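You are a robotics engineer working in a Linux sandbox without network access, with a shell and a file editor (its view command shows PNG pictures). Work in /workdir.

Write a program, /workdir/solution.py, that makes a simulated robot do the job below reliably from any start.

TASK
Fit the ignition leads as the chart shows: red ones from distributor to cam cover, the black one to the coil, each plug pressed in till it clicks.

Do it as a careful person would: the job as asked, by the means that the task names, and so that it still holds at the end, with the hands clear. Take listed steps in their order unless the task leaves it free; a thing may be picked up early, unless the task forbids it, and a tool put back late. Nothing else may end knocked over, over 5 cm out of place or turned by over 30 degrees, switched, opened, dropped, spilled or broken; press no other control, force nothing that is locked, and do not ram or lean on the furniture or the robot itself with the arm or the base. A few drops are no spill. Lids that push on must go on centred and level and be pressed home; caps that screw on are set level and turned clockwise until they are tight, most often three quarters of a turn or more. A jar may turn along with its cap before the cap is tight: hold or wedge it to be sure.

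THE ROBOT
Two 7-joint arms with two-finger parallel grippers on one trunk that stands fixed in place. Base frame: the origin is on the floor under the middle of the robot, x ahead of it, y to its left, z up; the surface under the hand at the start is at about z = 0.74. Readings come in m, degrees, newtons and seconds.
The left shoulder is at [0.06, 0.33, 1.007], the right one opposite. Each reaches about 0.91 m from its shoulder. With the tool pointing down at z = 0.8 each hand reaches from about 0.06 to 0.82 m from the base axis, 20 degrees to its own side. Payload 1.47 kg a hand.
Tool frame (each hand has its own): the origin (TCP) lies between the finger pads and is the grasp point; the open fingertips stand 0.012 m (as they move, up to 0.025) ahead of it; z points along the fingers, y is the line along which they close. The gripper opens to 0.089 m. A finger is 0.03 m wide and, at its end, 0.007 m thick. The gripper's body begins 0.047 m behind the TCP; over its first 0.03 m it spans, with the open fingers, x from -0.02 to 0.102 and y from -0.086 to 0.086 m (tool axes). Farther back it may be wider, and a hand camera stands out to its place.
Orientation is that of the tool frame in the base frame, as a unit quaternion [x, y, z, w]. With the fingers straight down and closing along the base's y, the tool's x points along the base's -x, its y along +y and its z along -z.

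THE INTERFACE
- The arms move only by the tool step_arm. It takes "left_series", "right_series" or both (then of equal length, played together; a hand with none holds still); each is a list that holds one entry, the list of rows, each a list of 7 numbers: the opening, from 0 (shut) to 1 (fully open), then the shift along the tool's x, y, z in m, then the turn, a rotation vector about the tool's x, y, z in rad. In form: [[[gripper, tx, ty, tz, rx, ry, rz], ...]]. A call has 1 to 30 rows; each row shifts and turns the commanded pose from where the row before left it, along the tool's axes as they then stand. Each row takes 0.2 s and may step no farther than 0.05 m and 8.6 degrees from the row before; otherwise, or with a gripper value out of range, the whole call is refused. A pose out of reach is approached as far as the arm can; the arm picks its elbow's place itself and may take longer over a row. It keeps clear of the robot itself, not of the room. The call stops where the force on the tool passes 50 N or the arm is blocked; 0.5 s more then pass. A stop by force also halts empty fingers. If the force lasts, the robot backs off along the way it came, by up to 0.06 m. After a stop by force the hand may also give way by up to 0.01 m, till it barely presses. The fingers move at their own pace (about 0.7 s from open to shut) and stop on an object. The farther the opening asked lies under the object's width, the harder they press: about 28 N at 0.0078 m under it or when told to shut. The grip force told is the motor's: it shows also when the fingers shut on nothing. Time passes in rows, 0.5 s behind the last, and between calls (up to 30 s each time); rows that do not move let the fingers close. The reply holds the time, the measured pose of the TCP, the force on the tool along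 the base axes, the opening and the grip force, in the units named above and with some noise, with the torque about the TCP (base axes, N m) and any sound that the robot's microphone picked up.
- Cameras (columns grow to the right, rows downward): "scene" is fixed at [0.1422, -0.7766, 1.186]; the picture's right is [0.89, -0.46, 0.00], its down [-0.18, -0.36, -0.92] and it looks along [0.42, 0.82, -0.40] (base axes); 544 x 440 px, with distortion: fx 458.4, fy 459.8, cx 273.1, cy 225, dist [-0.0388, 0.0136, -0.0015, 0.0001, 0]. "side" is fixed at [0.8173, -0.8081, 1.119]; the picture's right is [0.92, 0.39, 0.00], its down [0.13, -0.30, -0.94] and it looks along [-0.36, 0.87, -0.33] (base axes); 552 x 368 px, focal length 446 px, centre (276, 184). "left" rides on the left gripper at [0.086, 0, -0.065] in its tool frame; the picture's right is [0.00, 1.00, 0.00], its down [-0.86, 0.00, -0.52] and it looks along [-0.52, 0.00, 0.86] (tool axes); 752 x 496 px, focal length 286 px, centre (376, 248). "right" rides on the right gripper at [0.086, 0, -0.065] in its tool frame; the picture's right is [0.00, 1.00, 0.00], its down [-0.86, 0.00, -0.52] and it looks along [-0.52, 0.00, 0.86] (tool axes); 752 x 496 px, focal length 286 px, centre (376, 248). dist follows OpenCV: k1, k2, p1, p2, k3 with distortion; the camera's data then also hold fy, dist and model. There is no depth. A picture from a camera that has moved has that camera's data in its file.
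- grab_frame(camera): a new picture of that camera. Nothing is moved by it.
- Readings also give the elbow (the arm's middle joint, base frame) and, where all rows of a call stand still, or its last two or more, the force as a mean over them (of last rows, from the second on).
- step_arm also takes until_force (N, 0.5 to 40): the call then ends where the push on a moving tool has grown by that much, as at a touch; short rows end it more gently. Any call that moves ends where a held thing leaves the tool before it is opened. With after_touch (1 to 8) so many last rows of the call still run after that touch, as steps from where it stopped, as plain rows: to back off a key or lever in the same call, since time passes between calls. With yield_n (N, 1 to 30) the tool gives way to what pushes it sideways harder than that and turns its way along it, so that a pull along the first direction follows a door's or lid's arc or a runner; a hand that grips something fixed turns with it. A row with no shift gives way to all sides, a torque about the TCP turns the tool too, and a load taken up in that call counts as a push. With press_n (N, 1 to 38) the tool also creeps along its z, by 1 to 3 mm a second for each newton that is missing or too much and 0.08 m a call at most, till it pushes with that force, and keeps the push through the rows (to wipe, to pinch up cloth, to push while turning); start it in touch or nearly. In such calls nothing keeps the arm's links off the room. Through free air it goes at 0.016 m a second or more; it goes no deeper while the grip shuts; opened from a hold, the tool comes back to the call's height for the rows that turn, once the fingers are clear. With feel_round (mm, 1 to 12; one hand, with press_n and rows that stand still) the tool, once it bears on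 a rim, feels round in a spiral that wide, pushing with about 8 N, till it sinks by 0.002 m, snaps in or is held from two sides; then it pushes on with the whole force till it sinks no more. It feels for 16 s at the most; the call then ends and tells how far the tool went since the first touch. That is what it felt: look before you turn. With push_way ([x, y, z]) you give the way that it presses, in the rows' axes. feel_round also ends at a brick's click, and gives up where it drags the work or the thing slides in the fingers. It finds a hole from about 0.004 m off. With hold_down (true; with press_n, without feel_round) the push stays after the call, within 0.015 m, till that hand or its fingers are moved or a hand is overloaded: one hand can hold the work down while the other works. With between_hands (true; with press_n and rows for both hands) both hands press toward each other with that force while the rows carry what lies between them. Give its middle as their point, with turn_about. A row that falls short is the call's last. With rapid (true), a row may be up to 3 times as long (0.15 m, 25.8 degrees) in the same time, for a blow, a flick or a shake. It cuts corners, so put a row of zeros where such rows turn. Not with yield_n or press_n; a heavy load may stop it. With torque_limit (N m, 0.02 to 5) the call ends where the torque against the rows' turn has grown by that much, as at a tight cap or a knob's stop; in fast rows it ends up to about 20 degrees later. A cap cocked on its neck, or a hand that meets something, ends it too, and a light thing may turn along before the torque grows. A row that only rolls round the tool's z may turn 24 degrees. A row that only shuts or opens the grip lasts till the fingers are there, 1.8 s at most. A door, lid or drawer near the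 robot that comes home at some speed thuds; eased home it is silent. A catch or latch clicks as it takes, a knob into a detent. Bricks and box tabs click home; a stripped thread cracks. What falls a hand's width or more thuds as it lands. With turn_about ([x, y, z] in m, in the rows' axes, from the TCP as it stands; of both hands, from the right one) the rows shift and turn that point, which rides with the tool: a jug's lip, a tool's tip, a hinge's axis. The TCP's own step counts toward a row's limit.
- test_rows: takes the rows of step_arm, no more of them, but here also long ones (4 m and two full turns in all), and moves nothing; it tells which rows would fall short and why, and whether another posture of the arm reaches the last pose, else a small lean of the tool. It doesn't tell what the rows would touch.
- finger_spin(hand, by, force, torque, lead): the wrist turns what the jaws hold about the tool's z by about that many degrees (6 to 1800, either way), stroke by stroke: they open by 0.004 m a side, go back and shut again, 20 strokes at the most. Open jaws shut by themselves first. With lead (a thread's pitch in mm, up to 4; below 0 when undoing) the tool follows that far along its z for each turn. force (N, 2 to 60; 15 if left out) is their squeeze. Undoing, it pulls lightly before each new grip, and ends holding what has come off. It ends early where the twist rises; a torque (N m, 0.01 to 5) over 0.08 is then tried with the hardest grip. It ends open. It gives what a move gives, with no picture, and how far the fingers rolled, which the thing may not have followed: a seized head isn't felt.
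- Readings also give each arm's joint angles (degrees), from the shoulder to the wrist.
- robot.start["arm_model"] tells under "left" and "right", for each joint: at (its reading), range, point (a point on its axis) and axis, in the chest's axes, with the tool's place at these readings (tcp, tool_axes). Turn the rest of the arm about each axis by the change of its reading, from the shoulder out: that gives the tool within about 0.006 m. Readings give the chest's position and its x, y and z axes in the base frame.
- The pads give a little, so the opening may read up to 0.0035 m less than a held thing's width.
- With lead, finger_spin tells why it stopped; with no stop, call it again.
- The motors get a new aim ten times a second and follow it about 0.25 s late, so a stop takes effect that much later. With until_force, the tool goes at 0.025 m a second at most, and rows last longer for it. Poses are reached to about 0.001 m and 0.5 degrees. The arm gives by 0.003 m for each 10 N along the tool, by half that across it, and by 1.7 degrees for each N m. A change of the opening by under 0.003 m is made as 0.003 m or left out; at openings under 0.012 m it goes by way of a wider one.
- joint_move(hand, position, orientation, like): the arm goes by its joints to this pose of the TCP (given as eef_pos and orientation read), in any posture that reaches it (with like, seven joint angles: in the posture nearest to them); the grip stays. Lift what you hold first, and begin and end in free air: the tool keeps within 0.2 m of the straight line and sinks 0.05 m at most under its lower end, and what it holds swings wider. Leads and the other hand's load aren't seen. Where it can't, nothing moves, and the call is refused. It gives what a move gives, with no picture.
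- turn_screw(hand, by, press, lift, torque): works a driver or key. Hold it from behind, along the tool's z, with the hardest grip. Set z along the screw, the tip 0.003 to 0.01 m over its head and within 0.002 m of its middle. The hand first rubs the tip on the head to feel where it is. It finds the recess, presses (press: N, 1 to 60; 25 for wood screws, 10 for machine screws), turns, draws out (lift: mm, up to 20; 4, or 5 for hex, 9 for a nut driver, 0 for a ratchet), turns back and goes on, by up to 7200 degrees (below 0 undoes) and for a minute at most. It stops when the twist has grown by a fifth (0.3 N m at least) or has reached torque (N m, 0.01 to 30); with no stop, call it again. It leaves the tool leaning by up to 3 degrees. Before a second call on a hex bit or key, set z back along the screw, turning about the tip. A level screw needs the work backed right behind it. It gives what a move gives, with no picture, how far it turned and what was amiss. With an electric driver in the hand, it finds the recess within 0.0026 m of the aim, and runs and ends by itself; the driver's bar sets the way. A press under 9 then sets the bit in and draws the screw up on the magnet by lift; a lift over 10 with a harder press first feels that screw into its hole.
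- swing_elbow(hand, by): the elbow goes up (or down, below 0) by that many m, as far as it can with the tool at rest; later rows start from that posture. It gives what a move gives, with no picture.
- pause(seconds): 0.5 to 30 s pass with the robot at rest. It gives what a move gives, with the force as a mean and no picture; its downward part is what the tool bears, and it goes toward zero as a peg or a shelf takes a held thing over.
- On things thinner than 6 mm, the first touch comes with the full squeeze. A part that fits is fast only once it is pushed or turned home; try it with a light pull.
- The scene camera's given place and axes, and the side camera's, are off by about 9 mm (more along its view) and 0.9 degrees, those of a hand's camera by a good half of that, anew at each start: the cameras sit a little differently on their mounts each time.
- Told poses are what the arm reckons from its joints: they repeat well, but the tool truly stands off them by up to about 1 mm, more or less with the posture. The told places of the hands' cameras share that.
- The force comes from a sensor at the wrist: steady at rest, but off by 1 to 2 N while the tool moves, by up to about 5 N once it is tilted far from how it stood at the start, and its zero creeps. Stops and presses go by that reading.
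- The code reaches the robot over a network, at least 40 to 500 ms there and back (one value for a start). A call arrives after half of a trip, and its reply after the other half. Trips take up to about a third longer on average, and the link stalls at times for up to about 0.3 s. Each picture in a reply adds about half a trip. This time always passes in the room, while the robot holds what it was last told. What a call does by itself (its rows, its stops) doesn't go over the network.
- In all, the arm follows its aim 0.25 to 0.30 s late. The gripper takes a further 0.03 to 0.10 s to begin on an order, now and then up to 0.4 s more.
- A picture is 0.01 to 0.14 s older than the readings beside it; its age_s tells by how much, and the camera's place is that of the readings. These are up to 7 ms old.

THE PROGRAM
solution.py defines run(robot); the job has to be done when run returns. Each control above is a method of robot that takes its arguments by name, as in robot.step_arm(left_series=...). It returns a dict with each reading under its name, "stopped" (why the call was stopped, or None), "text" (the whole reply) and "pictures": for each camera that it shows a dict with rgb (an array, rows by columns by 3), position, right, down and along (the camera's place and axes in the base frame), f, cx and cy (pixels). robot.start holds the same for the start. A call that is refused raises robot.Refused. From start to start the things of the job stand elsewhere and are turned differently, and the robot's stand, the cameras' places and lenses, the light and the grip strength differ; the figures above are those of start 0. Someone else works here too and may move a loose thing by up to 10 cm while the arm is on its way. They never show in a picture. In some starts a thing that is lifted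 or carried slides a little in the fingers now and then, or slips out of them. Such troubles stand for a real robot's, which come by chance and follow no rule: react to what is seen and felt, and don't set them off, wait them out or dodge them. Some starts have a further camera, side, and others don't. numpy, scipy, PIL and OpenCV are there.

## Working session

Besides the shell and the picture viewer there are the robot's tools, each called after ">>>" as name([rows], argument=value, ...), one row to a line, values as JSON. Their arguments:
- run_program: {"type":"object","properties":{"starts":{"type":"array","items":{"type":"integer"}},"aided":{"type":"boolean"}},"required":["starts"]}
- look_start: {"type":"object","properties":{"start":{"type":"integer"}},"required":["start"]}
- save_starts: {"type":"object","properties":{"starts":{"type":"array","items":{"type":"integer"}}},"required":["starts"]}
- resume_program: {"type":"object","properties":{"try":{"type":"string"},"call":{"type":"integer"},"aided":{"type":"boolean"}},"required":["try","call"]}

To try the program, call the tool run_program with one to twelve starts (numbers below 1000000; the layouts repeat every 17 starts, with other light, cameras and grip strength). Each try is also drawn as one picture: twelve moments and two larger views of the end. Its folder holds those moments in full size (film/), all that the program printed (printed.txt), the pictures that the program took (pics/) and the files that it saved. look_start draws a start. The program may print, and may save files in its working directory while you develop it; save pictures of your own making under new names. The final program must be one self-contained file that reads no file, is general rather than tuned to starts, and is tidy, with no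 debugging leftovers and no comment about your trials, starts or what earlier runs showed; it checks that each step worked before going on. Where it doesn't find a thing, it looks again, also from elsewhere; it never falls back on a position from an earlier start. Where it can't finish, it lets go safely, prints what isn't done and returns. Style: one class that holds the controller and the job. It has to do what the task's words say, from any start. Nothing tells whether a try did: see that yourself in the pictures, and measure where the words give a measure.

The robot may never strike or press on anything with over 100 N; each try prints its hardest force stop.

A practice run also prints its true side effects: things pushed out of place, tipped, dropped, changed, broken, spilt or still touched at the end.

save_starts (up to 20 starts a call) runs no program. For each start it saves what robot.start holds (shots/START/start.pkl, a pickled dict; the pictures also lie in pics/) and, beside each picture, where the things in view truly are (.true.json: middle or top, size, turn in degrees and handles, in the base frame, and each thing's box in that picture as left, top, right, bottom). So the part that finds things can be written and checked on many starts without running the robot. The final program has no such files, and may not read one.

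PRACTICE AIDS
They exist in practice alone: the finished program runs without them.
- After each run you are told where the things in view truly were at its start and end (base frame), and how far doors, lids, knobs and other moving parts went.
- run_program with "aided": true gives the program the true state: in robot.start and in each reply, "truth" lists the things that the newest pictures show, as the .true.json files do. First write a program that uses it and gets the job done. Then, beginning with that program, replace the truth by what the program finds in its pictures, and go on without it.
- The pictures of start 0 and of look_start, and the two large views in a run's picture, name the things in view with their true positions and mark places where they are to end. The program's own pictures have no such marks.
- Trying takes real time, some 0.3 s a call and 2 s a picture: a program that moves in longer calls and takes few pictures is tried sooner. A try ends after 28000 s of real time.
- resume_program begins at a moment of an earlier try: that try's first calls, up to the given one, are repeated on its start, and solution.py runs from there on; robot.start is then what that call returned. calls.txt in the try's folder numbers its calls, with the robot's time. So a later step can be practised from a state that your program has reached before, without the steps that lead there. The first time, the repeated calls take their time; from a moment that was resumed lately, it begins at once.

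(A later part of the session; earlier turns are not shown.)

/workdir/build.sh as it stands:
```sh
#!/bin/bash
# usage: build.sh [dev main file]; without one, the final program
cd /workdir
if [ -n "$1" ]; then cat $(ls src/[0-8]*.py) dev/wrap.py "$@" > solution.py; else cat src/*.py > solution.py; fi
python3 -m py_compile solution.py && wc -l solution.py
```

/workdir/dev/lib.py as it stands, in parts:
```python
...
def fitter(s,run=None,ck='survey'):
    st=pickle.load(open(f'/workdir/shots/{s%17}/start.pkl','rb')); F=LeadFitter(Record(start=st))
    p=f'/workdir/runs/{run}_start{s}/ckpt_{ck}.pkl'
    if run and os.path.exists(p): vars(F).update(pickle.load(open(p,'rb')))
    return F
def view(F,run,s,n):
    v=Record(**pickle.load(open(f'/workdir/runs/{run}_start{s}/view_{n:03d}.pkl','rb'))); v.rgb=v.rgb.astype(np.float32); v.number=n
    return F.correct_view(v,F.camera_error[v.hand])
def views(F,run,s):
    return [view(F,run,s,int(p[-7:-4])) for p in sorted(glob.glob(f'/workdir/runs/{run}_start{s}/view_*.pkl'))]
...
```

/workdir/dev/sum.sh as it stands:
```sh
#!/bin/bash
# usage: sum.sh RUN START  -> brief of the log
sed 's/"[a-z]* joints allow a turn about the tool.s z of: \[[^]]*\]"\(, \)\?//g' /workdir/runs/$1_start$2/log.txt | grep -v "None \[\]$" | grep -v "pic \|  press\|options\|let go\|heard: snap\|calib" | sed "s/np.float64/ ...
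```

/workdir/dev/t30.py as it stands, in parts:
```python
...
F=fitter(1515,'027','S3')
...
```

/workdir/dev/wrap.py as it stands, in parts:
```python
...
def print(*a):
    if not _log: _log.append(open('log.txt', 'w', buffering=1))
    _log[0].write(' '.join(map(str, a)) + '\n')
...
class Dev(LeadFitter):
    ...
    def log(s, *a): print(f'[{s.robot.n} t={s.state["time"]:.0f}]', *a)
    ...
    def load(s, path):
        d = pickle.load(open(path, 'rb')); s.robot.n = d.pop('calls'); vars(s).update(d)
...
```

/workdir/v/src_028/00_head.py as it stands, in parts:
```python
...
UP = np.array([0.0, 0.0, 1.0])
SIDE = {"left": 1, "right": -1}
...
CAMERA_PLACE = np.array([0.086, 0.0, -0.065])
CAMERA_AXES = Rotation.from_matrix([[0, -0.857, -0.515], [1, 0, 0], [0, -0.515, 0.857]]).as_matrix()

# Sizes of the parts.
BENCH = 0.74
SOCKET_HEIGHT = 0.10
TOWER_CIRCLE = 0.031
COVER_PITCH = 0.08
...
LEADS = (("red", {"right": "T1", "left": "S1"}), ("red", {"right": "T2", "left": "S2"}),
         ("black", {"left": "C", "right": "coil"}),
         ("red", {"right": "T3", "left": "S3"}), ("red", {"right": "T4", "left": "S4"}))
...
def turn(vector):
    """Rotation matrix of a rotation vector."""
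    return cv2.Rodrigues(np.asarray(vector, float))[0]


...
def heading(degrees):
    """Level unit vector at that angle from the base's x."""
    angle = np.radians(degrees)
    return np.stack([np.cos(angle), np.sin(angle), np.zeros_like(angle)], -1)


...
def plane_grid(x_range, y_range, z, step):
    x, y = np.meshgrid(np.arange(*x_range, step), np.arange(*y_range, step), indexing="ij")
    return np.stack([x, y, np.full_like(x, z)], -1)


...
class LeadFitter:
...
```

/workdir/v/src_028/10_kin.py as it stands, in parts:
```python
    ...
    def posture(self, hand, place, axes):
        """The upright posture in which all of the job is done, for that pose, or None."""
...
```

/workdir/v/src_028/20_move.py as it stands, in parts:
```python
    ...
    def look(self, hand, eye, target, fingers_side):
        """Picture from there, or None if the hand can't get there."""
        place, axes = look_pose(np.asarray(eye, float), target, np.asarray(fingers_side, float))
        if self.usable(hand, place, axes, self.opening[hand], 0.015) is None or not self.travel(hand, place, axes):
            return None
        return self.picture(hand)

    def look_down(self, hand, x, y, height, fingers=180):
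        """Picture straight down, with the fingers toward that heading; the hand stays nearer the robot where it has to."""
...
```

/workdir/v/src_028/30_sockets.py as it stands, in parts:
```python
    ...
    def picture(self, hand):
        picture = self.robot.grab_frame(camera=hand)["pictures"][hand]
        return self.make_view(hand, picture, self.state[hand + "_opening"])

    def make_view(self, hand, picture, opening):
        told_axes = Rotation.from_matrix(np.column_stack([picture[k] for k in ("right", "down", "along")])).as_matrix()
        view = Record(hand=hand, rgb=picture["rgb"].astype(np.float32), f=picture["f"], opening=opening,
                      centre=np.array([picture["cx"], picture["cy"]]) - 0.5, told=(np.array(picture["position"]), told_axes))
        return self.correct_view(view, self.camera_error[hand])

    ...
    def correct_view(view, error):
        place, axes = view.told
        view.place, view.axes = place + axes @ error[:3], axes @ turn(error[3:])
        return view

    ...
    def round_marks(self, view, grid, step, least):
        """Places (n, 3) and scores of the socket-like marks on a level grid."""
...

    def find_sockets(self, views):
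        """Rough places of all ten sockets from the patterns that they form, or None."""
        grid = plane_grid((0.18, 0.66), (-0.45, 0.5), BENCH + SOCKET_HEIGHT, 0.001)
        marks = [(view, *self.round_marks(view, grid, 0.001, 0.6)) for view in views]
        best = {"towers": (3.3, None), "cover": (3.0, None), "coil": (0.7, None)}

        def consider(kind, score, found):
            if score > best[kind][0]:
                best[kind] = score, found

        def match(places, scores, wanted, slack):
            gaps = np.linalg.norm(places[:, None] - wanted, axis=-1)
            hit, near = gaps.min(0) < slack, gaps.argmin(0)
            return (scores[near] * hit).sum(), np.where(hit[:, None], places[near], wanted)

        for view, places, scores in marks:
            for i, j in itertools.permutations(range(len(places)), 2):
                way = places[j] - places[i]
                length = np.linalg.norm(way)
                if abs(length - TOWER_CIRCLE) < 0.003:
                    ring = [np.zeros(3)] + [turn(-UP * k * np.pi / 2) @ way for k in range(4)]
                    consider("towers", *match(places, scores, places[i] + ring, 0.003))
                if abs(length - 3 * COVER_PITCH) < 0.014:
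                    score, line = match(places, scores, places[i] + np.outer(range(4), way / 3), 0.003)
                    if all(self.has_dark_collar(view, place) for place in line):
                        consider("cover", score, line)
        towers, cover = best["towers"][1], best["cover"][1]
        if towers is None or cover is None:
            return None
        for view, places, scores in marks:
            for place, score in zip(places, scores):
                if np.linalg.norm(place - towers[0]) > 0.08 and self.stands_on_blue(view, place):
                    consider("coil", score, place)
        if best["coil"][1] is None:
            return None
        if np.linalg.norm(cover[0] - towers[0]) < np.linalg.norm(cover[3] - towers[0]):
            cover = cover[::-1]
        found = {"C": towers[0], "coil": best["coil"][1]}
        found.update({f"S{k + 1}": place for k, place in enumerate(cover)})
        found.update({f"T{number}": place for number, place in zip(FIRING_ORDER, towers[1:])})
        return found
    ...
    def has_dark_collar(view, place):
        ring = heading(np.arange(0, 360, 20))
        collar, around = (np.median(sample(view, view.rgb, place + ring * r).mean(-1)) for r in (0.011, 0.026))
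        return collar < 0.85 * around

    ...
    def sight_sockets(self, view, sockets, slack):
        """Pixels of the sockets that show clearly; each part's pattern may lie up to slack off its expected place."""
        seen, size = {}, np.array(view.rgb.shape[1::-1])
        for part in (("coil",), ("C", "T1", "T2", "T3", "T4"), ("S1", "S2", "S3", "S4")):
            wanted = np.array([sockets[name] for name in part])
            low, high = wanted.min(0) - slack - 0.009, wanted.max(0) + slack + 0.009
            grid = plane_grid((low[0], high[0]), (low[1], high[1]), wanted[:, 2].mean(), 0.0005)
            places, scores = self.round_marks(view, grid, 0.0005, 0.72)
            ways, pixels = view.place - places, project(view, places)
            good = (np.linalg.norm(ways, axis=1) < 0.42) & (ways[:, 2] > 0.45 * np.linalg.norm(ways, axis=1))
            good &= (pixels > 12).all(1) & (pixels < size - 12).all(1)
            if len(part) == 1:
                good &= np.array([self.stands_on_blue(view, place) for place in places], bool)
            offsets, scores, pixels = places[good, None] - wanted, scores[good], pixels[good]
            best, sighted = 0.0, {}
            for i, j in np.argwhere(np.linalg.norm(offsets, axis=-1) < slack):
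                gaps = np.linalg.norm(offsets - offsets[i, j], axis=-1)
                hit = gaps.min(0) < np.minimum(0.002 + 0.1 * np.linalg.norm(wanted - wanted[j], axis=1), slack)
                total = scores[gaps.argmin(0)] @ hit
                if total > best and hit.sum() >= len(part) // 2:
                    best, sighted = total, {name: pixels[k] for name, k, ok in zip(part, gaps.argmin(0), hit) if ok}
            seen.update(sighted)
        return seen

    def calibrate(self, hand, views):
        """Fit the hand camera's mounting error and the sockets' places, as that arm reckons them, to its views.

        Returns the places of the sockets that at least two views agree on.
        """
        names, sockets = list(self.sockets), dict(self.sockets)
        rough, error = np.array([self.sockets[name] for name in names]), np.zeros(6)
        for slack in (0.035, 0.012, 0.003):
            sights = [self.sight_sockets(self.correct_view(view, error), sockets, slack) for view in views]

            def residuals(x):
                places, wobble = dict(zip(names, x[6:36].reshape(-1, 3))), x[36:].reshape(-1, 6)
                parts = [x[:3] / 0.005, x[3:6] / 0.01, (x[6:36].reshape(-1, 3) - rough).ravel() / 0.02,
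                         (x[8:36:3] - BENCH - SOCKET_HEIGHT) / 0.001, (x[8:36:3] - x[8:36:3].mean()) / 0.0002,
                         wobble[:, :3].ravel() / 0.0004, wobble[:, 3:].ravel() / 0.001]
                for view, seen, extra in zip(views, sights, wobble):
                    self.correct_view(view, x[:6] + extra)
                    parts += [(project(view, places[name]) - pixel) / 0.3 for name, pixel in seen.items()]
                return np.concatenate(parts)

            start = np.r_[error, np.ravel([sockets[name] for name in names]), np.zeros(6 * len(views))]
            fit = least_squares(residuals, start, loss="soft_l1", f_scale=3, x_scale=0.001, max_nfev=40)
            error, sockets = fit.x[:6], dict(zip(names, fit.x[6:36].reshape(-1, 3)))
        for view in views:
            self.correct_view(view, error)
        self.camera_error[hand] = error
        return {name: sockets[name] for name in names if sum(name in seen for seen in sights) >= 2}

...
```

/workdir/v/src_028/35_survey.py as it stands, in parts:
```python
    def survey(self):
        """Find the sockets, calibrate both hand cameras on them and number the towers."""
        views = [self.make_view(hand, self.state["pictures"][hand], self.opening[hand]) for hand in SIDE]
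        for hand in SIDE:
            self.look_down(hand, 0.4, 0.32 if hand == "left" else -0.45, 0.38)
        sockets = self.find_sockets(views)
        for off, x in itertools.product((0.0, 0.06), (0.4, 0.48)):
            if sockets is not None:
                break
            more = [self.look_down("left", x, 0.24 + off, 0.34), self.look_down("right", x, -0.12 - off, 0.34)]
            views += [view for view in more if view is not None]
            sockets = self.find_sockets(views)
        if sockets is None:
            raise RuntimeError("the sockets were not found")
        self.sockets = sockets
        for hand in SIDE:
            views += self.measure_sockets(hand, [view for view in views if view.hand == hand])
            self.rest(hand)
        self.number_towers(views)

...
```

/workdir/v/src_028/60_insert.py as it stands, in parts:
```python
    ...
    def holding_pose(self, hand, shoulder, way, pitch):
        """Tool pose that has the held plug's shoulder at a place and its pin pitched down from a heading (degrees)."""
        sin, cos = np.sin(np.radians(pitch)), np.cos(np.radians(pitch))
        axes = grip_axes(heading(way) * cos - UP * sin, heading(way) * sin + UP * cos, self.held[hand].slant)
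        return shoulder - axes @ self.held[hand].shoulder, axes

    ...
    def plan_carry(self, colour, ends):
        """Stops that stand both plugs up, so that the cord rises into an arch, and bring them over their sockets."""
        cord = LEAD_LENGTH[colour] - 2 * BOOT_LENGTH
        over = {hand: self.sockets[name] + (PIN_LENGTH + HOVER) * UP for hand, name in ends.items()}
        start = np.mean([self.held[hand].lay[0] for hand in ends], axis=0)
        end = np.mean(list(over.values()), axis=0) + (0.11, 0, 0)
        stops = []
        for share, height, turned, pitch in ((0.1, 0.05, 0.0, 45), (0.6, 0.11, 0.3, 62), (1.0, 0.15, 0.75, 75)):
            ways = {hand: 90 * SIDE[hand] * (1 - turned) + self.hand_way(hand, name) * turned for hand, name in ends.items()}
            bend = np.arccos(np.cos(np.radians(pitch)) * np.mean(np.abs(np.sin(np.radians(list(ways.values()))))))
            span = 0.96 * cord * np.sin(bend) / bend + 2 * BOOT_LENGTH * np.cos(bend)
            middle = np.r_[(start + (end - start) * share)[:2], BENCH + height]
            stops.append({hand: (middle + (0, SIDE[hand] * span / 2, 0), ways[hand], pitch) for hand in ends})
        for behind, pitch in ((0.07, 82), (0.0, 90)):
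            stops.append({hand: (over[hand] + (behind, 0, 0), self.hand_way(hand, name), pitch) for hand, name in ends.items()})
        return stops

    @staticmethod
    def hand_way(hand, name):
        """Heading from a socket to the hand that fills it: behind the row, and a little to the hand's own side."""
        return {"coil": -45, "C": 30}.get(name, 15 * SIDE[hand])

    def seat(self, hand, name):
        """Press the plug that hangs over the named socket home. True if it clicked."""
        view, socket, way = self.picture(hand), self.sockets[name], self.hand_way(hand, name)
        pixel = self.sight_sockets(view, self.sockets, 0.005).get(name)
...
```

View /tmp/m.png

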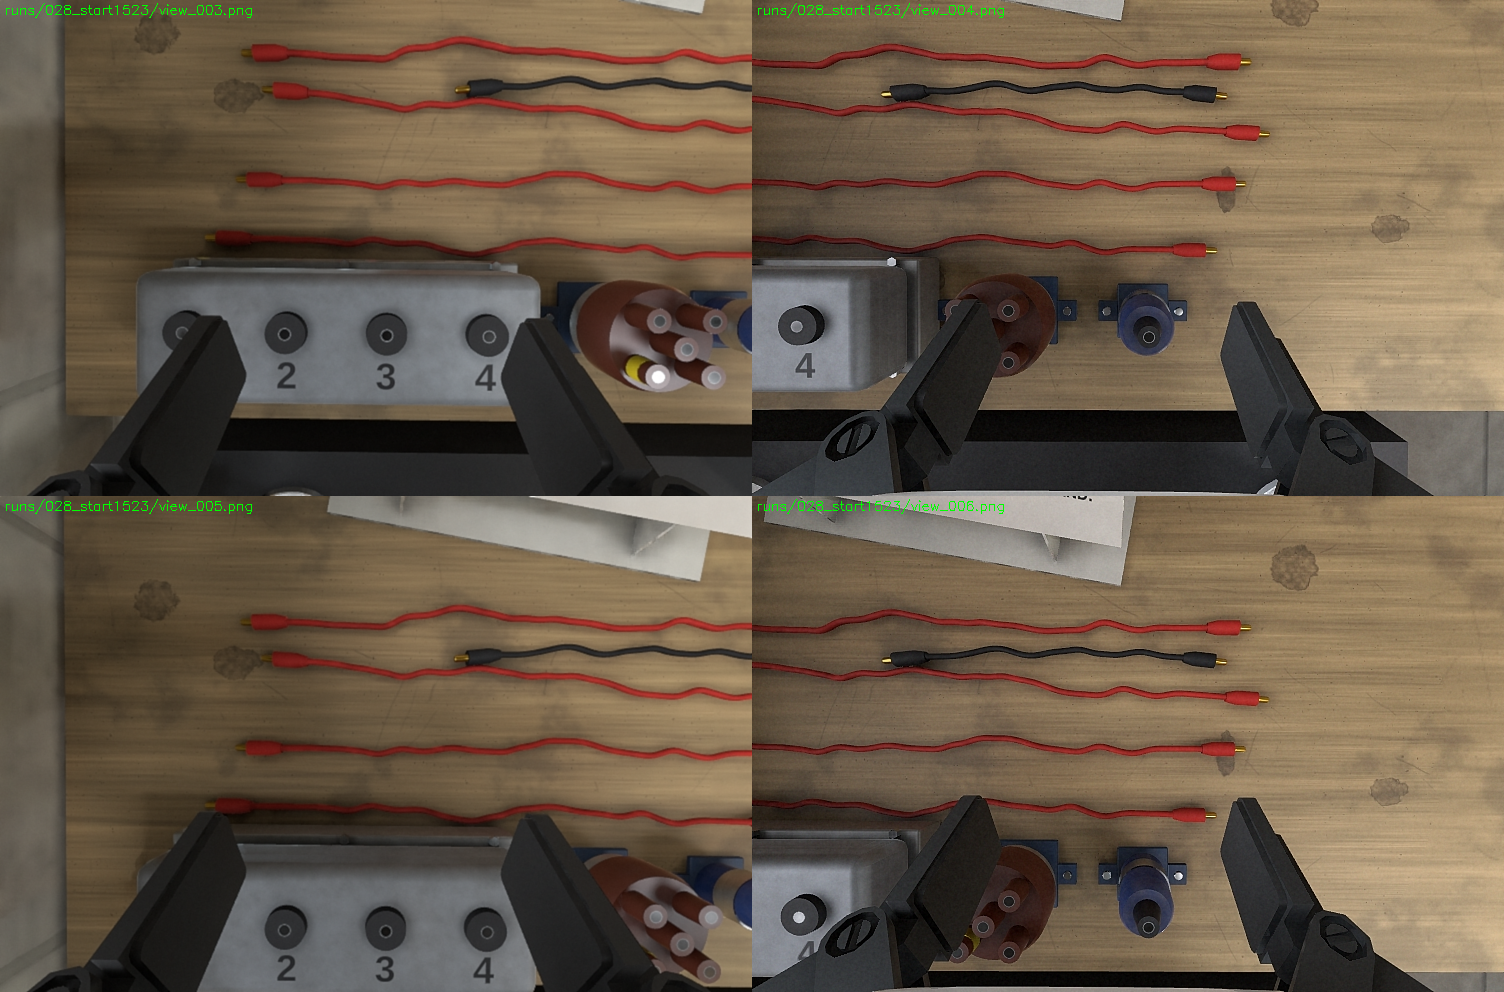

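```bash
cd /workdir && ls runs/028_start1523/pics | head -8; cat > dev/t34.py <<'EOF'
import glob,pickle,numpy as np
np.set_printoptions(precision=1,suppress=True,linewidth=200)
E={}
for p in glob.glob('runs/0*/ckpt_survey.pkl'):
    try: d=pickle.load(open(p,'rb'))
    except Exception: continue
    if 'camera_error' in d:
        for h,e in d['camera_error'].items(): E[(p.split('start')[1].split('/')[0],h)]=e*1000
A=np.array(list(E.values())); print(len(A),'std',A.std(0),'max',np.abs(A).max(0))
print(np.sort(A[:,2]))
EOF
python3 dev/t34.py; cat runs/028_start1523/pics/000_left.json | tr -d ' \n' | cut -c1-600
```

```text
000_left.json
000_left.png
000_right.json
000_right.png
000_scene.json
000_scene.png
000_side.json
000_side.png
130 std [3.3 3.1 6.6 5.4 4.6 5.5] max [10.   8.6 16.4 18.  11.5 22.8]
[-13.6 -13.2 -12.2 -11.9 -11.5 -11.3 -11.2 -11.  -11.  -10.7 -10.6 -10.4  -9.9  -9.7  -9.3  -8.5  -7.6  -7.6  -7.2  -6.4  -6.1  -5.9  -5.8  -5.3  -5.3  -5.2  -4.6  -4.6  -4.2  -4.   -3.8  -3.6  -3.5
  -3.3  -3.   -2.9  -2.9  -2.4  -2.3  -2.2  -2.1  -2.   -1.9  -1.9  -1.8  -1.8  -1.6  -1.5  -1.5  -1.4  -1.2  -1.1  -0.9  -0.9  -0.8  -0.6  -0.5  -0.5  -0.4  -0.3  -0.    0.2   0.3   0.4   0.6   0.7
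   0.8   0.8   0.8   0.9   1.    1.    1.1   1.2   1.3   1.3   1.5   1.5   1.8   1.8   1.8   1.9   2.    2.    2.1   2.1   2.3   2.4   2.4   2.9   3.2   3.3   3.3   3.4   3.4   3.6   3.6   3.7   3.8
   3.9   4.3   4.5   4.8   4.9   4.9   5.7   6.3   6.3   6.5   7.2   7.3   7.4   7.5   7.7   8.6   8.8   9.1   9.9  10.4  10.6  11.2  11.5  11.6  11.8  11.8  12.8  14.5  15.6  15.7  16.4]
{"position":[0.3743,0.3598,1.0972],"right":[-0.0001,1.0,-0.0007],"down":[0.8563,0.0004,0.5164],"along":[0.5164,-0.0006,-0.8563],"f":286.3,"cx":376.0,"cy":248.0,"age_s":0.107}
```

```bash
cd /workdir && cat > dev/t35.py <<'EOF'
# offline survey under exaggerated camera mounting errors
exec(open('/workdir/dev/lib.py').read())
from multiprocessing import Pool
cv2.setNumThreads(1)
def start_view(F,d,hand):
    j=json.load(open(f'{d}/pics/000_{hand}.json')); j['rgb']=cv2.imread(f'{d}/pics/000_{hand}.png')[...,::-1].copy()
    return F.make_view(hand,j,0.0888)
def one(a):
    d,seed,size=a; run,s=d.split('/')[-1].split('_start'); s=int(s); rng=np.random.default_rng(seed*100000+s)
    ck=pickle.load(open(d+'/ckpt_survey.pkl','rb')); F=fitter(s)
    vs=[start_view(F,d,h) for h in SIDE]; close={h:[] for h in SIDE}
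    for n in range(1,20):
        v=view(F,run,s,n)
        if 'measure_sockets' in v.caller: close[v.hand].append(v)
    want={h:np.r_[rng.normal(0,0.004,2),size*rng.choice([-1,1]),rng.normal(0,0.007,3)] for h in SIDE}
    for v in vs+close['left']+close['right']:
        F.correct_view(v,ck['camera_error'][v.hand]); e=want[v.hand]; ax=v.axes@turn(-e[3:]); v.told=(v.place-ax@e[:3],ax); F.correct_view(v,np.zeros(6))
    so=F.find_sockets(vs)
    if so is None: return (s,seed,'not found',[round(want[h][2]*1000) for h in SIDE])
    true=ck['sockets']; gap=lambda n,p: min(np.linalg.norm((p-q)[:2]) for m,q in true.items() if m==n or m[0]==n[0]=='T')
    rough=max(gap(n,p) for n,p in so.items() if n[0]!='T'); F.sockets=so
    for h in SIDE:
        own={n for n in so if (n[0]=='S')==(h=='left')}
        m=F.calibrate(h,close[h]+[v for v in vs if v.hand==h])
        if not own<=set(m): return (s,seed,'not measured',h,sorted(own-set(m)),round(rough*1000),[round(want[h][2]*1000) for h in SIDE])
        F.sockets.update({n:m[n] for n in own})
    return (s,seed,'ok',round(rough*1000),round(1000*max(gap(n,p) for n,p in F.sockets.items()),1),round(1000*max(abs(F.camera_error[h][2]-want[h][2]) for h in SIDE),1))
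if __name__=='__main__':
    ds=[os.path.dirname(p) for r in ('019','027','028') for p in sorted(glob.glob(f'runs/{r}_start*/ckpt_survey.pkl'))]
    with Pool(os.cpu_count()) as P: R=P.map(one,[(d,int(sys.argv[2]),float(sys.argv[1])) for d in ds])
    ok=[r for r in R if r[2]=='ok']; print(len(ok),'of',len(R),'rough max',max(r[3] for r in ok),'final',sorted(r[4] for r in ok)[-4:],'cam',sorted(r[5] for r in ok)[-4:])
    print([r for r in R if r[2]!='ok' or r[4]>1.5])
EOF
nproc; time python3 dev/t35.py 0.022 1 | cut -c1-900
```

```text
2
9 of 35 rough max 28 final [np.float64(0.7), np.float64(0.7), np.float64(0.8), np.float64(1.0)] cam [np.float64(1.1), np.float64(1.2), np.float64(1.3), np.float64(1.7)]
[(51, 1, 'not found', [-22, 22]), (52, 1, 'not measured', 'left', ['S1'], 19, [22, -22]), (55, 1, 'not found', [22, -22]), (58, 1, 'not found', [22, -22]), (61, 1, 'not measured', 'right', ['T3', 'coil'], 34, [-22, -22]), (62, 1, 'not found', [-22, 22]), (64, 1, 'not found', [22, -22]), (65, 1, 'not found', [22, -22]), (66, 1, 'not measured', 'right', ['coil'], 34, [-22, -22]), (75, 1, 'not found', [-22, -22]), (1039, 1, 'not found', [22, 22]), (1503, 1, 'not found', [-22, -22]), (1507, 1, 'not found', [-22, -22]), (1509, 1, 'not found', [22, -22]), (1510, 1, 'not found', [-22, 22]), (1511, 1, 'not found', [22, 22]), (1515, 1, 'not found', [-22, 22]), (1514, 1, 'not found', [22, 22]), (1515, 1, 'not found', [-22, 22]), (1516, 1, 'not found', [-22, -22]), (1519, 1, 'not found', [-22, 22]), (1521, 1, 'not found', [-22, 22]), (1525, 1, 'not found', [-22, 22]), (1527, 1, 'not found', [22, -2
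real	1m9.191s
user	2m13.059s
sys	0m1.627s
```

```bash
cd /workdir && python3 - <<'EOF'
p='src/30_sockets.py'; s=open(p).read()
old=s[s.index('    def find_sockets('):s.index('        towers, cover = best["towers"][1]')]
new='''    def find_sockets(self, views):
        """Rough places of all ten sockets from the patterns that they form, or None.

        A camera that sits off its told place shows a pattern too large or too small, about the middle of its picture.
        """
        grid = plane_grid((0.18, 0.66), (-0.45, 0.5), BENCH + SOCKET_HEIGHT, 0.001)
        marks = [(view, *self.round_marks(view, grid, 0.001, 0.6)) for view in views]
        best = {"towers": (3.3, None), "cover": (3.0, None), "coil": (0.7, None)}

        def consider(kind, score, found, view, scale=1.0):
            middle = view.place + view.axes[:, 2] * (BENCH + SOCKET_HEIGHT - view.place[2]) / view.axes[2, 2]
            if score > best[kind][0]:
                best[kind] = score, middle + (found - middle) / scale

        def match(places, scores, wanted, slack):
            gaps = np.linalg.norm(places[:, None] - wanted, axis=-1)
            hit, near = gaps.min(0) < slack, gaps.argmin(0)
            return (scores[near] * hit).sum(), np.where(hit[:, None], places[near], wanted)

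        for view, places, scores in marks:
            for i, j in itertools.permutations(range(len(places)), 2):
                way = places[j] - places[i]
                scale = np.linalg.norm(way) / TOWER_CIRCLE
                if abs(scale - 1) < SCALE_SLACK:
                    ring = [np.zeros(3)] + [turn(-UP * k * np.pi / 2) @ way for k in range(4)]
                    consider("towers", *match(places, scores, places[i] + ring, 0.003), view, scale)
                scale = np.linalg.norm(way) / (3 * COVER_PITCH)
                if abs(scale - 1) < SCALE_SLACK:
                    score, line = match(places, scores, places[i] + np.outer(range(4), way / 3), 0.003)
                    if all(self.has_dark_collar(view, place) for place in line):
                        consider("cover", score, line, view, scale)
'''
s=s.replace(old,new)
s=s.replace('consider("coil", score, place)','consider("coil", score, place, view)')
s=s.replace("np.minimum(0.002 + 0.1 * np.linalg.norm(wanted - wanted[j], axis=1), slack)","np.minimum(0.002 + SCALE_SLACK * np.linalg.norm(wanted - wanted[j], axis=1), slack)")
s=s.replace("for slack in (0.035, 0.012, 0.003):","for slack in (0.038, 0.02, 0.008, 0.003):")
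s=s.replace("parts = [x[:3] / 0.005, x[3:6] / 0.01, (x","parts = [x[:3] / (0.004, 0.004, 0.008), x[3:6] / 0.01, (x")
open(p,'w').write(s)
p='src/00_head.py'; s=open(p).read()
s=s.replace('''[0, -0.515, 0.857]]).as_matrix()
''','''[0, -0.515, 0.857]]).as_matrix()
# By this share things may look too large or too small to a camera that is not yet calibrated.
SCALE_SLACK = 0.15
''')
open(p,'w').write(s)
p='src/35_survey.py'; s=open(p).read()
old=s[s.index('        for hand in SIDE:\n            self.look_down(hand, 0.4'):s.index('        if sockets is None:\n            raise')]
new='''        sockets = self.find_sockets(views)
        for x, off in ((0.27, 0.0), (0.36, 0.05), (0.36, -0.05), (0.27, 0.08)):
            if sockets is not None:
                break
            spots = {"left": np.array([x, 0.24 + off, BENCH + 0.38]), "right": np.array([x, -0.14 - off, BENCH + 0.38])}
            more = [self.look(hand, eye, eye + (0.17, 0, -0.28), heading(0)) for hand, eye in spots.items()]
            views += [view for view in more if view is not None]
            sockets = self.find_sockets(views)
'''
s=s.replace(old,new)
s=s.replace('''        self.sockets = sockets
        for hand in SIDE:
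''','''        self.look_down("left", 0.4, 0.32, 0.38)
        self.look_down("right", 0.4, -0.45, 0.38)
        self.sockets = sockets
        for hand in SIDE:
''')
open(p,'w').write(s)
EOF
sed -n 1,26p src/35_survey.py; time python3 dev/t35.py 0.022 1 | cut -c1-1200
```

```text
    def survey(self):
        """Find the sockets, calibrate both hand cameras on them and number the towers."""
        views = [self.make_view(hand, self.state["pictures"][hand], self.opening[hand]) for hand in SIDE]
        sockets = self.find_sockets(views)
        for x, off in ((0.27, 0.0), (0.36, 0.05), (0.36, -0.05), (0.27, 0.08)):
            if sockets is not None:
                break
            spots = {"left": np.array([x, 0.24 + off, BENCH + 0.38]), "right": np.array([x, -0.14 - off, BENCH + 0.38])}
            more = [self.look(hand, eye, eye + (0.17, 0, -0.28), heading(0)) for hand, eye in spots.items()]
            views += [view for view in more if view is not None]
            sockets = self.find_sockets(views)
        if sockets is None:
            raise RuntimeError("the sockets were not found")
        self.look_down("left", 0.4, 0.32, 0.38)
        self.look_down("right", 0.4, -0.45, 0.38)
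        self.sockets = sockets
        for hand in SIDE:
            views += self.measure_sockets(hand, [view for view in views if view.hand == hand])
            self.rest(hand)
        self.number_towers(views)

    def measure_sockets(self, hand, earlier):
        """Look at the sockets that this hand is to fill from several sides, till all are measured; returns the views."""
        own = {name for name in self.sockets if (name[0] == "S") == (hand == "left")}
        middle = np.mean([self.sockets[name] for name in own], axis=0) - (0, 0.02 * (hand == "right"), 0)
        close, side = [], SIDE[hand]
30 of 35 rough max 34 final [np.float64(0.6), np.float64(0.7), np.float64(0.7), np.float64(1.3)] cam [np.float64(0.8), np.float64(0.9), np.float64(1.0), np.float64(1.0)]
[(66, 1, 'not measured', 'right', ['coil'], 34, [-22, -22]), (1039, 1, 'not found', [22, 22]), (1515, 1, 'not found', [-22, 22]), (1515, 1, 'not found', [-22, 22]), (1532, 1, 'not found', [-22, 22])]
real	3m15.325s
user	6m7.426s
sys	0m1.947s
```

```bash
cd /workdir && grep -h "CHECKPOINT survey" runs/02[78]_*/log.txt | awk '{print $NF}' | tr '\n' ' '; grep "CHECKPOINT survey" runs/02[78]_start{1039,1515,1532}/log.txt 2>/dev/null; cat > dev/t36.py <<'EOF'
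exec(open('/workdir/dev/t35.py').read().split("if __name__")[0])
old=LeadFitter.sight_sockets
def ss(self,view,sockets,slack):
    r=old(self,view,sockets,slack)
    if view.hand=='right': print('  ',slack,list(r),(sockets['coil']*1000).round())
    return r
LeadFitter.sight_sockets=ss
print(one(('runs/019_start66',1,0.022))); print(pickle.load(open('runs/019_start66/ckpt_survey.pkl','rb'))['sockets']['coil'])
EOF
python3 dev/t36.py | sed "s/'//g"
```

```text
28 24 24 24 24 24 24 24 24 24 24 28 24 24 28 24 24 24 26 24 24 24 28 runs/027_start1039/log.txt:[28 t=52] CHECKPOINT survey calls 28
runs/027_start1515/log.txt:[28 t=52] CHECKPOINT survey calls 28
runs/028_start1515/log.txt:[28 t=53] CHECKPOINT survey calls 28
runs/028_start1532/log.txt:[28 t=49] CHECKPOINT survey calls 28
   0.038 [C, T1, T2, T3, T4] [ 420. -229.  840.]
   0.038 [C, T2, T4] [ 420. -229.  840.]
   0.038 [C, T1, T2, T3, T4] [ 420. -229.  840.]
   0.038 [C, T1, T2, T3, T4] [ 420. -229.  840.]
   0.038 [] [ 420. -229.  840.]
   0.02 [C, T1, T2, T3, T4] [ 420. -229.  840.]
   0.02 [C, T1, T2, T3, T4] [ 420. -229.  840.]
   0.02 [C, T1, T2, T3, T4] [ 420. -229.  840.]
   0.02 [C, T1, T2, T3, T4] [ 420. -229.  840.]
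   0.02 [] [ 420. -229.  840.]
   0.008 [C, T1, T2, T3, T4] [ 420. -229.  840.]
   0.008 [C, T1, T2, T3, T4] [ 420. -229.  840.]
   0.008 [C, T1, T2, T3, T4] [ 420. -229.  840.]
   0.008 [C, T1, T2, T3, T4] [ 420. -229.  840.]
   0.008 [] [ 420. -229.  840.]
   0.003 [C, T1, T2, T3, T4] [ 420. -229.  840.]
   0.003 [C, T1, T2, T3, T4] [ 420. -229.  840.]
   0.003 [C, T1, T2, T3, T4] [ 420. -229.  840.]
   0.003 [C, T1, T2, T3, T4] [ 420. -229.  840.]
   0.003 [] [ 420. -229.  840.]
(66, 1, not measured, right, [coil], 34, [-22, -22])
[ 0.4197 -0.1958  0.8401]
```

```bash
cd /workdir && sed -i 's/for slack in (0.038, 0.02, 0.008, 0.003):/for slack in (0.038, 0.038, 0.01, 0.003):/' src/30_sockets.py && (time python3 dev/t35.py 0.022 2; python3 dev/t35.py 0.005 3) 2>&1 | sed 's/np.float64//g' | cut -c1-900
```

```text
30 of 35 rough max 19 final [(0.5), (0.5), (0.5), (1.8)] cam [(0.9), (0.9), (0.9), (3.6)]
[(61, 2, 'not measured', 'right', ['coil'], 29, [-22, 22]), (66, 2, 'ok', 13, (1.8), (3.6)), (1039, 2, 'not found', [-22, -22]), (1515, 2, 'not found', [-22, -22]), (1515, 2, 'not found', [-22, -22]), (1532, 2, 'not found', [-22, -22])]

real	3m35.443s
user	6m42.895s
sys	0m1.783s
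31 of 35 rough max 15 final [(0.6), (0.6), (1.0), (1.1)] cam [(0.7), (0.8), (1.0), (1.3)]
[(1039, 3, 'not found', [-5, -5]), (1515, 3, 'not found', [-5, -5]), (1515, 3, 'not found', [-5, -5]), (1532, 3, 'not found', [-5, -5])]
```

```bash
cd /workdir && dev/sum.sh 028 1515 190 | grep -v "watch" | sed -n 14,62p
```

```text
[81 t=131] DRAG take_back pull_free left black [0.7  0.14] -> [0.7  0.26]
[84 t=136] approach left black [0.7014 0.139 ] moved 2
[89 t=143] take left True [0.7017 0.1291 0.7712] dz 0.6 open 0.024 lift 0.0072 lean 0 cost 1.07 -> 0.0165
[93 t=154]   laid [0.7  0.26]
[111 t=175]   laid [ 0.41 -1.12]
[117 t=182] scan [(r,0.68,0.29,96),(b,0.7,0.26,90),(r,0.77,-0.32,-78),(r,0.71,0.45,90),(r,0.66,-0.18,-90),(r,0.55,0.45,96),(r,0.52,-0.5,72),(r,0.52,-0.17,-90),(b,0.74,-0.09,-78)]
[117 t=182] DRAG park lay_out right red [ 0.66 -0.18] -> [ 0.5  -1.06]
[120 t=188] approach right red [ 0.6614 -0.181 ] moved 3
[128 t=198] take right True [ 0.6595 -0.1623  0.7678] dz 1.9 open 0.027 lift 0.0 lean 40 cost 0.0 -> 0.0165
[131 t=200] DRAG take_back pull_free left black [0.7 0.2] -> [0.7  0.28]
[145 t=224] approach left black [0.698  0.2029] None
[145 t=224] DRAG failed
[149 t=230] DRAG take_back pull_free left black [0.7 0.2] -> [0.7  0.28]
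[152 t=235] approach left black [0.696  0.2049] moved 1
[160 t=244] take left False [0.698  0.1935 0.7712] dz 0.0 open 0.024 lift 0.0072 lean 0 cost 4.27 -> 0.024
[160 t=244] DRAG failed
[163 t=249] DRAG take_back pull_free left black [0.7 0.2] -> [0.7  0.28]
[166 t=254] approach left black [0.698  0.2049] moved 0
[171 t=260] take left False [0.6973 0.21   0.7712] dz 0.0 open 0.024 lift 0.0072 lean 0 cost 2.27 -> 0.024
[171 t=260] DRAG failed
[174 t=265] DRAG take_back pull_free left black [0.7 0.2] -> [0.7  0.28]
[177 t=269] approach left black [0.698  0.2029] moved 5
[184 t=277] take left False [0.699  0.1961 0.7712] dz 0.0 open 0.024 lift 0.0072 lean 0 cost 3.37 -> 0.024
[184 t=277] DRAG failed
[188 t=283] DRAG take_back pull_free left black [0.7 0.2] -> [0.7  0.28]
[191 t=288] approach left black [0.698  0.2049] moved 1
[196 t=295] take left False [0.7005 0.1775 0.7712] dz 0.0 open 0.024 lift 0.0072 lean 0 cost 5.9 -> 0.0235
[196 t=295] DRAG failed
[199 t=299] DRAG take_back pull_free left black [0.7 0.2] -> [0.7  0.28]
[207 t=311] approach left black [0.698  0.2049] moved 2
[216 t=324] take left False [0.7039 0.1743 0.7743] dz 0.0 open 0.043 lift 0.0 lean 44 cost 6.14 -> 0.0428
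[216 t=324] DRAG failed
[219 t=327] DRAG take_back pull_free left black [0.7  0.21] -> [0.7  0.28]
[225 t=336] approach left black [0.6954 0.211 ] moved 1
[230 t=342] take left False [0.6961 0.1831 0.7678] dz 0.0 open 0.027 lift 0.0 lean 40 cost 7.17 -> 0.0267
[230 t=342] DRAG failed
[233 t=347] DRAG take_back pull_free left black [0.7  0.21] -> [0.7  0.28]
[236 t=352] approach left black [0.6954 0.211 ] moved 1
[244 t=361] take left False [0.6949 0.2282 0.7646] dz 0.0 open 0.0125 lift 0.0 lean 0 cost 7.34 -> 0.0125
[244 t=361] DRAG failed
[248 t=367] DRAG take_back pull_free left black [0.69 0.21] -> [0.69 0.28]
[251 t=372] approach left black [0.6934 0.209 ] moved 1
[256 t=380] take left True [0.6933 0.1894 0.7678] dz 1.6 open 0.027 lift 0.0 lean 40 cost 4.0 -> 0.016
[260 t=388]   laid [0.69 0.28]
[265 t=394] DRAG take_back pull_free left red [0.65 0.23] -> [0.65 0.36]
[268 t=400] approach left red [0.6548 0.2329] moved 1
[275 t=408] take left True [0.6529 0.2135 0.7678] dz 1.9 open 0.027 lift 0.0 lean 40 cost 0.0 -> 0.0165
[279 t=418]   laid [0.65 0.36]
[284 t=425] DRAG take_back pull_free left red [0.63 0.28] -> [0.63 0.4 ]
```

```bash
cd /workdir && cat > dev/t36.py <<'EOF'
exec(open('/workdir/dev/t35.py').read().split("if __name__")[0])
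old=LeadFitter.sight_sockets
def ss(self,view,sockets,slack):
    r=old(self,view,sockets,slack)
    if view.hand=='right' and slack!=0.01: print('  ',slack,list(r),(sockets['coil']*1000).round(),(sockets['C']*1000).round(), r.get('coil',np.zeros(2)).round())
    return r
LeadFitter.sight_sockets=ss
for s in (61,66):
    print(one((f'runs/019_start{s}',2,0.022))); so=pickle.load(open(f'runs/019_start{s}/ckpt_survey.pkl','rb'))['sockets']; print(so['coil'],so['C'])
EOF
python3 dev/t36.py | sed "s/'//g"
```

```text
   0.038 [C, T1, T2, T3, T4] [ 331. -118.  840.] [317.  -5. 840.] [0. 0.]
   0.038 [C, T1, T2, T3, T4] [ 331. -118.  840.] [317.  -5. 840.] [0. 0.]
   0.038 [C, T1, T2, T3, T4] [ 331. -118.  840.] [317.  -5. 840.] [0. 0.]
   0.038 [coil, C, T1, T2, T3, T4, S3, S4] [ 331. -118.  840.] [317.  -5. 840.] [537. 241.]
   0.038 [T1, T3] [ 331. -118.  840.] [317.  -5. 840.] [0. 0.]
   0.038 [coil, C, T1, T2, T3, T4] [ 322. -185.  840.] [321.   3. 840.] [377. 348.]
   0.038 [coil, T1, T3] [ 322. -185.  840.] [321.   3. 840.] [409.  67.]
   0.038 [C, T1, T2, T3, T4] [ 322. -185.  840.] [321.   3. 840.] [0. 0.]
   0.038 [C, T1, T2, T3, T4] [ 322. -185.  840.] [321.   3. 840.] [0. 0.]
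   0.038 [T1, T3] [ 322. -185.  840.] [321.   3. 840.] [0. 0.]
   0.003 [C, T1, T2, T3, T4] [ 323. -185.  840.] [321.   3. 840.] [0. 0.]
   0.003 [coil, T1, T3] [ 323. -185.  840.] [321.   3. 840.] [409.  67.]
   0.003 [C, T1, T2, T3, T4] [ 323. -185.  840.] [321.   3. 840.] [0. 0.]
   0.003 [C, T1, T2, T3, T4] [ 323. -185.  840.] [321.   3. 840.] [0. 0.]
   0.003 [] [ 323. -185.  840.] [321.   3. 840.] [0. 0.]
(61, 2, not measured, right, [coil], 29, [-22, 22])
[ 0.3201 -0.1452  0.84  ] [ 0.3198 -0.0053  0.84  ]
   0.038 [coil, C, T1, T2, T3, T4] [ 420. -183.  840.] [419. -52. 840.] [379. 344.]
   0.038 [coil, C, T1, T2, T3, T4] [ 420. -183.  840.] [419. -52. 840.] [404.  99.]
   0.038 [C, T1, T2, T3, T4] [ 420. -183.  840.] [419. -52. 840.] [0. 0.]
   0.038 [coil, C, T1, T2, T3, T4] [ 420. -183.  840.] [419. -52. 840.] [523. 248.]
   0.038 [] [ 420. -183.  840.] [419. -52. 840.] [0. 0.]
   0.038 [coil, C, T1, T2, T3, T4] [ 419. -197.  840.] [420. -54. 840.] [379. 344.]
   0.038 [coil, C, T1, T2, T3, T4] [ 419. -197.  840.] [420. -54. 840.] [404.  99.]
   0.038 [C, T1, T2, T3, T4] [ 419. -197.  840.] [420. -54. 840.] [0. 0.]
   0.038 [coil, C, T1, T2, T3, T4] [ 419. -197.  840.] [420. -54. 840.] [523. 248.]
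   0.038 [] [ 419. -197.  840.] [420. -54. 840.] [0. 0.]
   0.003 [coil, C, T1, T2, T3, T4] [ 419. -198.  840.] [420. -54. 840.] [379. 344.]
   0.003 [coil, C, T1, T2, T3, T4] [ 419. -198.  840.] [420. -54. 840.] [404.  99.]
   0.003 [C, T1, T2, T3, T4] [ 419. -198.  840.] [420. -54. 840.] [0. 0.]
   0.003 [coil, C, T1, T2, T3, T4] [ 419. -198.  840.] [420. -54. 840.] [523. 248.]
   0.003 [] [ 419. -198.  840.] [420. -54. 840.] [0. 0.]
(66, 2, ok, 13, np.float64(1.8), np.float64(3.6))
[ 0.4197 -0.1958  0.8401] [ 0.4199 -0.0546  0.84  ]
```

```bash
cd /workdir && dev/sum.sh 028 1518 200 | grep -v "watch" | sed -n '/CHECKPOINT S2/,/CHECKPOINT C /p' | cut -c1-190 | head -60
```

```text
[509 t=620] CHECKPOINT S2 calls 509
[513 t=621] scan [(b,0.65,-0.43,96),(r,0.58,-0.44,78),(r,0.47,-0.5,84),(b,0.71,-0.79,-72)]
[513 t=621] DRAG drag_best lay_out right black [ 0.65 -0.43] -> [0.62 0.07]
[516 t=626] approach right black [ 0.6499 -0.4271] moved 2
[524 t=634] take right True [ 0.6523 -0.4456  0.7678] dz 2.2 open 0.027 lift 0.0 lean 40 cost 0.0 -> 0.0165
[528 t=643]   laid [0.62 0.07]
[534 t=648] scan [(r,0.58,-0.44,78),(b,0.62,-0.3,-90),(r,0.47,-0.5,84),(b,0.62,0.06,90)]
[534 t=648] DRAG lay_out take_both_ends left black [0.62 0.06] -> [0.62 0.21]
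[538 t=655] approach left black [0.6192 0.063 ] moved 2
[546 t=664] take left True [0.6173 0.048  0.7667] dz 3.9 open 0.035 lift 0.0 lean 20 cost 1.79 -> 0.0168
[550 t=670]   laid [0.62 0.21]
[557 t=677] scan [(b,0.62,0.21,72),(r,0.58,-0.44,78),(r,0.47,-0.5,84),(b,0.58,-0.15,-96)]
[557 t=677] DRAG draw_right lay_out right black [ 0.58 -0.15] -> [ 0.62 -0.23]
[560 t=681] approach right black [ 0.5779 -0.1509] moved 4
[568 t=689] take right True [ 0.5804 -0.1469  0.7678] dz 2.0 open 0.027 lift 0.0 lean 40 cost 0.8 -> 0.0165
[572 t=694]   laid [ 0.62 -0.23]
[578 t=700] scan [(r,0.58,-0.44,78),(b,0.61,0.13,96),(b,0.62,-0.23,-90),(r,0.47,-0.5,84)]
[578 t=700] DRAG lay_out take_both_ends left black [0.61 0.13] -> [0.62 0.21]
[582 t=706] approach left black [0.6079 0.1349] moved 2
[590 t=716] take left True [0.6108 0.1152 0.7678] dz 2.5 open 0.027 lift 0.0 lean 40 cost 1.65 -> 0.0165
[594 t=720]   laid [0.62 0.21]
[601 t=728] scan [(b,0.62,0.21,90),(r,0.58,-0.44,78),(r,0.47,-0.5,84),(b,0.62,-0.16,-90)]
[606 t=735] approach left black [0.6192 0.205 ] moved 1
[611 t=739] tilt left [0.6192 0.2074 0.749 ] -10.2 89 3
[618 t=747] take left True [0.6188 0.1745 0.7659] dz 1.6 open 0.03 lift 0.0 lean 57 cost 0.0 -> 0.0165
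[624 t=755] approach right black [ 0.6132 -0.113 ] moved 5
[629 t=759] tilt right [ 0.6149 -0.1155  0.7484] 22.3 -91 3
[634 t=765] take right True [ 0.6154 -0.0918  0.7687] dz 1.5 open 0.03 lift 0.0 lean 28 cost 0.0 -> 0.0165
[635 t=766] CHECKPOINT both2 calls 635
   [639 t=773.5] step_arm None [left hand out of reach,approached as far as the arm can: row 3 (row 3: the arm is stretched; short by 0.011 m and 3.0 degrees)]
[639 t=774] FAILED TRY {left: C,right: coil} [left,right]
[660 t=802] scan [(b,0.62,0.21,90),(r,0.58,-0.44,78),(r,0.47,-0.5,78),(b,0.61,-0.15,-96)]
[660 t=802] DRAG draw_right lay_out right black [ 0.61 -0.15] -> [ 0.65 -0.23]
[663 t=807] approach right black [ 0.6139 -0.1549] moved 4
[668 t=813] take right True [ 0.6161 -0.144   0.7637] dz 2.2 open 0.027 lift 0.0 lean 0 cost 0.67 -> 0.0165
[672 t=818]   laid [ 0.65 -0.23]
[678 t=824] scan [(r,0.58,-0.44,78),(b,0.62,0.13,96),(b,0.65,-0.23,-90),(r,0.47,-0.5,78)]
[678 t=824] DRAG lay_out take_both_ends left black [0.62 0.13] -> [0.65 0.21]
[682 t=830] approach left black [0.6199 0.1349] moved 0
[687 t=837] take left True [0.6199 0.1149 0.7672] dz 3.9 open 0.035 lift 0.0 lean 40 cost 1.63 -> 0.0165
[691 t=842]   laid [0.64 0.2 ]
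[698 t=849] scan [(b,0.65,0.21,72),(r,0.58,-0.44,78),(r,0.47,-0.5,78),(b,0.62,-0.15,-90)]
[702 t=855] approach left black [0.6493 0.2064] moved 1
[707 t=860] tilt left [0.6483 0.207  0.7491] -3.2 75 3
[715 t=868] take left True [0.6405 0.1772 0.7659] dz 1.5 open 0.03 lift 0.0 lean 57 cost 0.0 -> 0.0165
[721 t=877] approach right black [ 0.6199 -0.1189] moved 6
[724 t=880] tilt right [ 0.6205 -0.123   0.7482] 22.8 -98 2
[732 t=888] take right True [ 0.6238 -0.0996  0.7687] dz 1.2 open 0.03 lift 0.0 lean 28 cost 0.0 -> 0.0165
[733 t=890] CHECKPOINT both2 calls 733
[738 t=899] seat C
[759 t=916] probe True depth 13.7
[759 t=916] seat coil
[780 t=932] probe True depth 13.6
[786 t=943] CHECKPOINT C calls 786
```

```bash
cd /workdir && python3 - <<'EOF'
p='src/60_insert.py'; s=open(p).read()
s=s.replace('''            stops.append({hand: (over[hand] + (behind, 0, 0), self.hand_way(hand, name), pitch) for hand, name in ends.items()})
        return stops
''','''            stops.append({hand: (over[hand] + (behind, 0, 0), self.hand_way(hand, name), pitch) for hand, name in ends.items()})
        return stops[:2] + [self.drawn_in(stop) for stop in stops[2:-1]] + stops[-1:]

    def drawn_in(self, stop):
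        """The stop, moved toward the robot as little as keeps the arms from being stretched."""
        for nearer in (0.0, 0.012, 0.024, 0.036):
            moved = {hand: (shoulder - (nearer, 0, 0), way, pitch) for hand, (shoulder, way, pitch) in stop.items()}
            if all(self.posture(hand, *self.holding_pose(hand, *moved[hand])) is not None for hand in moved):
                return moved
        return stop
''')
open(p,'w').write(s)
EOF
cat > dev/t37.py <<'EOF'
exec(open('/workdir/dev/lib.py').read())
n=0
for p in sorted(glob.glob('runs/02[78]_start*/ckpt_both*.pkl')):
    run,s=p.split('/')[1].split('_start'); k=int(p[-5]); F=fitter(int(s),run,f'both{k}'); colour,ends=LEADS[k]
    for slant in (None,45):
        if slant:
            if colour!='black' and n%5: continue
            F.held['left'].slant=slant
        new=F.plan_carry(colour,ends); F.drawn_in=lambda s:s; old=F.plan_carry(colour,ends); del F.drawn_in
        d=[round(1000*(a['left'][0][0]-b['left'][0][0])) for a,b in zip(old,new)]
        bad=[(i,h[0]) for i,st in enumerate(new) for h in st if F.posture(h,*F.holding_pose(h,*st[h])) is None]
        if any(d) or bad: print(s,k,F.sockets['C'][:2].round(2),[round(F.held[h].slant) for h in SIDE],d,bad)
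    n+=1
print(n)
EOF
python3 dev/t37.py | head -50; grep -h "seat \|probe" runs/028_start15{19,29,18}/log.txt | grep -B1 -A1 False | cut -c1-60 | paste - - - - | head -12
```

```text
1502 2 [ 0.47 -0.11] [55, 50] [0, 0, 0, 12, 0] []
1502 2 [ 0.47 -0.11] [45, 50] [0, 0, 0, 24, 0] []
1512 2 [ 0.47 -0.11] [54, 52] [0, 0, 0, 12, 0] []
1512 2 [ 0.47 -0.11] [45, 52] [0, 0, 0, 24, 0] []
1518 2 [ 0.47 -0.1 ] [54, 51] [0, 0, 0, 12, 0] []
1518 2 [ 0.47 -0.1 ] [45, 51] [0, 0, 0, 24, 0] []
1519 2 [ 0.47 -0.1 ] [51, 49] [0, 0, 0, 12, 0] []
1519 2 [ 0.47 -0.1 ] [45, 49] [0, 0, 0, 24, 0] []
1529 2 [ 0.47 -0.1 ] [45, 50] [0, 0, 0, 24, 0] []
114
[704 t=1074] seat coil	[714 t=1085] probe False depth 0.5	[723 t=1096] probe False depth -0.3	[741 t=1116] probe True depth 13.4
--	[1026 t=1541] seat S4	[1037 t=1553] probe False depth 2.0	[1059 t=1578] probe True depth 14.0
--	[346 t=493] seat S1	[354 t=501] probe False depth 1.1	[375 t=522] probe True depth 13.4
--	[674 t=950] seat C	[686 t=962] probe False depth -1.2	[698 t=975] probe False depth -1.6
[710 t=987] probe False depth -0.8	[732 t=1009] probe True depth 13.0	--	[451 t=568] seat T2
[463 t=578] probe False depth 2.4	[483 t=594] probe True depth 14.5	--	[1059 t=1269] seat S4
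[1069 t=1277] probe False depth 0.1	[1080 t=1286] probe False depth -0.4	[1101 t=1303] probe True depth 13.7	
```

```bash
cd /workdir && cat > dev/m_s.py <<'EOF'
class Sur(Dev):
    def find_sockets(s, views):
        start = LeadFitter.find_sockets(s, views[:2]) if len(views) == 2 else None
        r = LeadFitter.find_sockets(s, views[2:]) if len(views) > 2 else None
        s.log('find', len(views), start is not None, r is not None); s.rough = r and dict(r)
        return r
def run(robot):
    try:
        F = Sur(robot); F.survey(); so = F.sockets
        print('RESULT', {n: ((p - so['C']) * 1000).round(1).tolist()[:2] for n, p in so.items() if n in ('T1', 'T4', 'S1', 'coil')}, so['C'].round(4), 'rough', round(1000 * max(np.linalg.norm(F.rough[n] - so[n]) for n in so if n[0] != 'T')), [round(F.camera_error[h][2] * 1000) for h in SIDE])
    except Exception:
        print(traceback.format_exc())
EOF
./build.sh dev/m_s.py; awk 'length>128' src/*.py
```

```text
1634 solution.py
```

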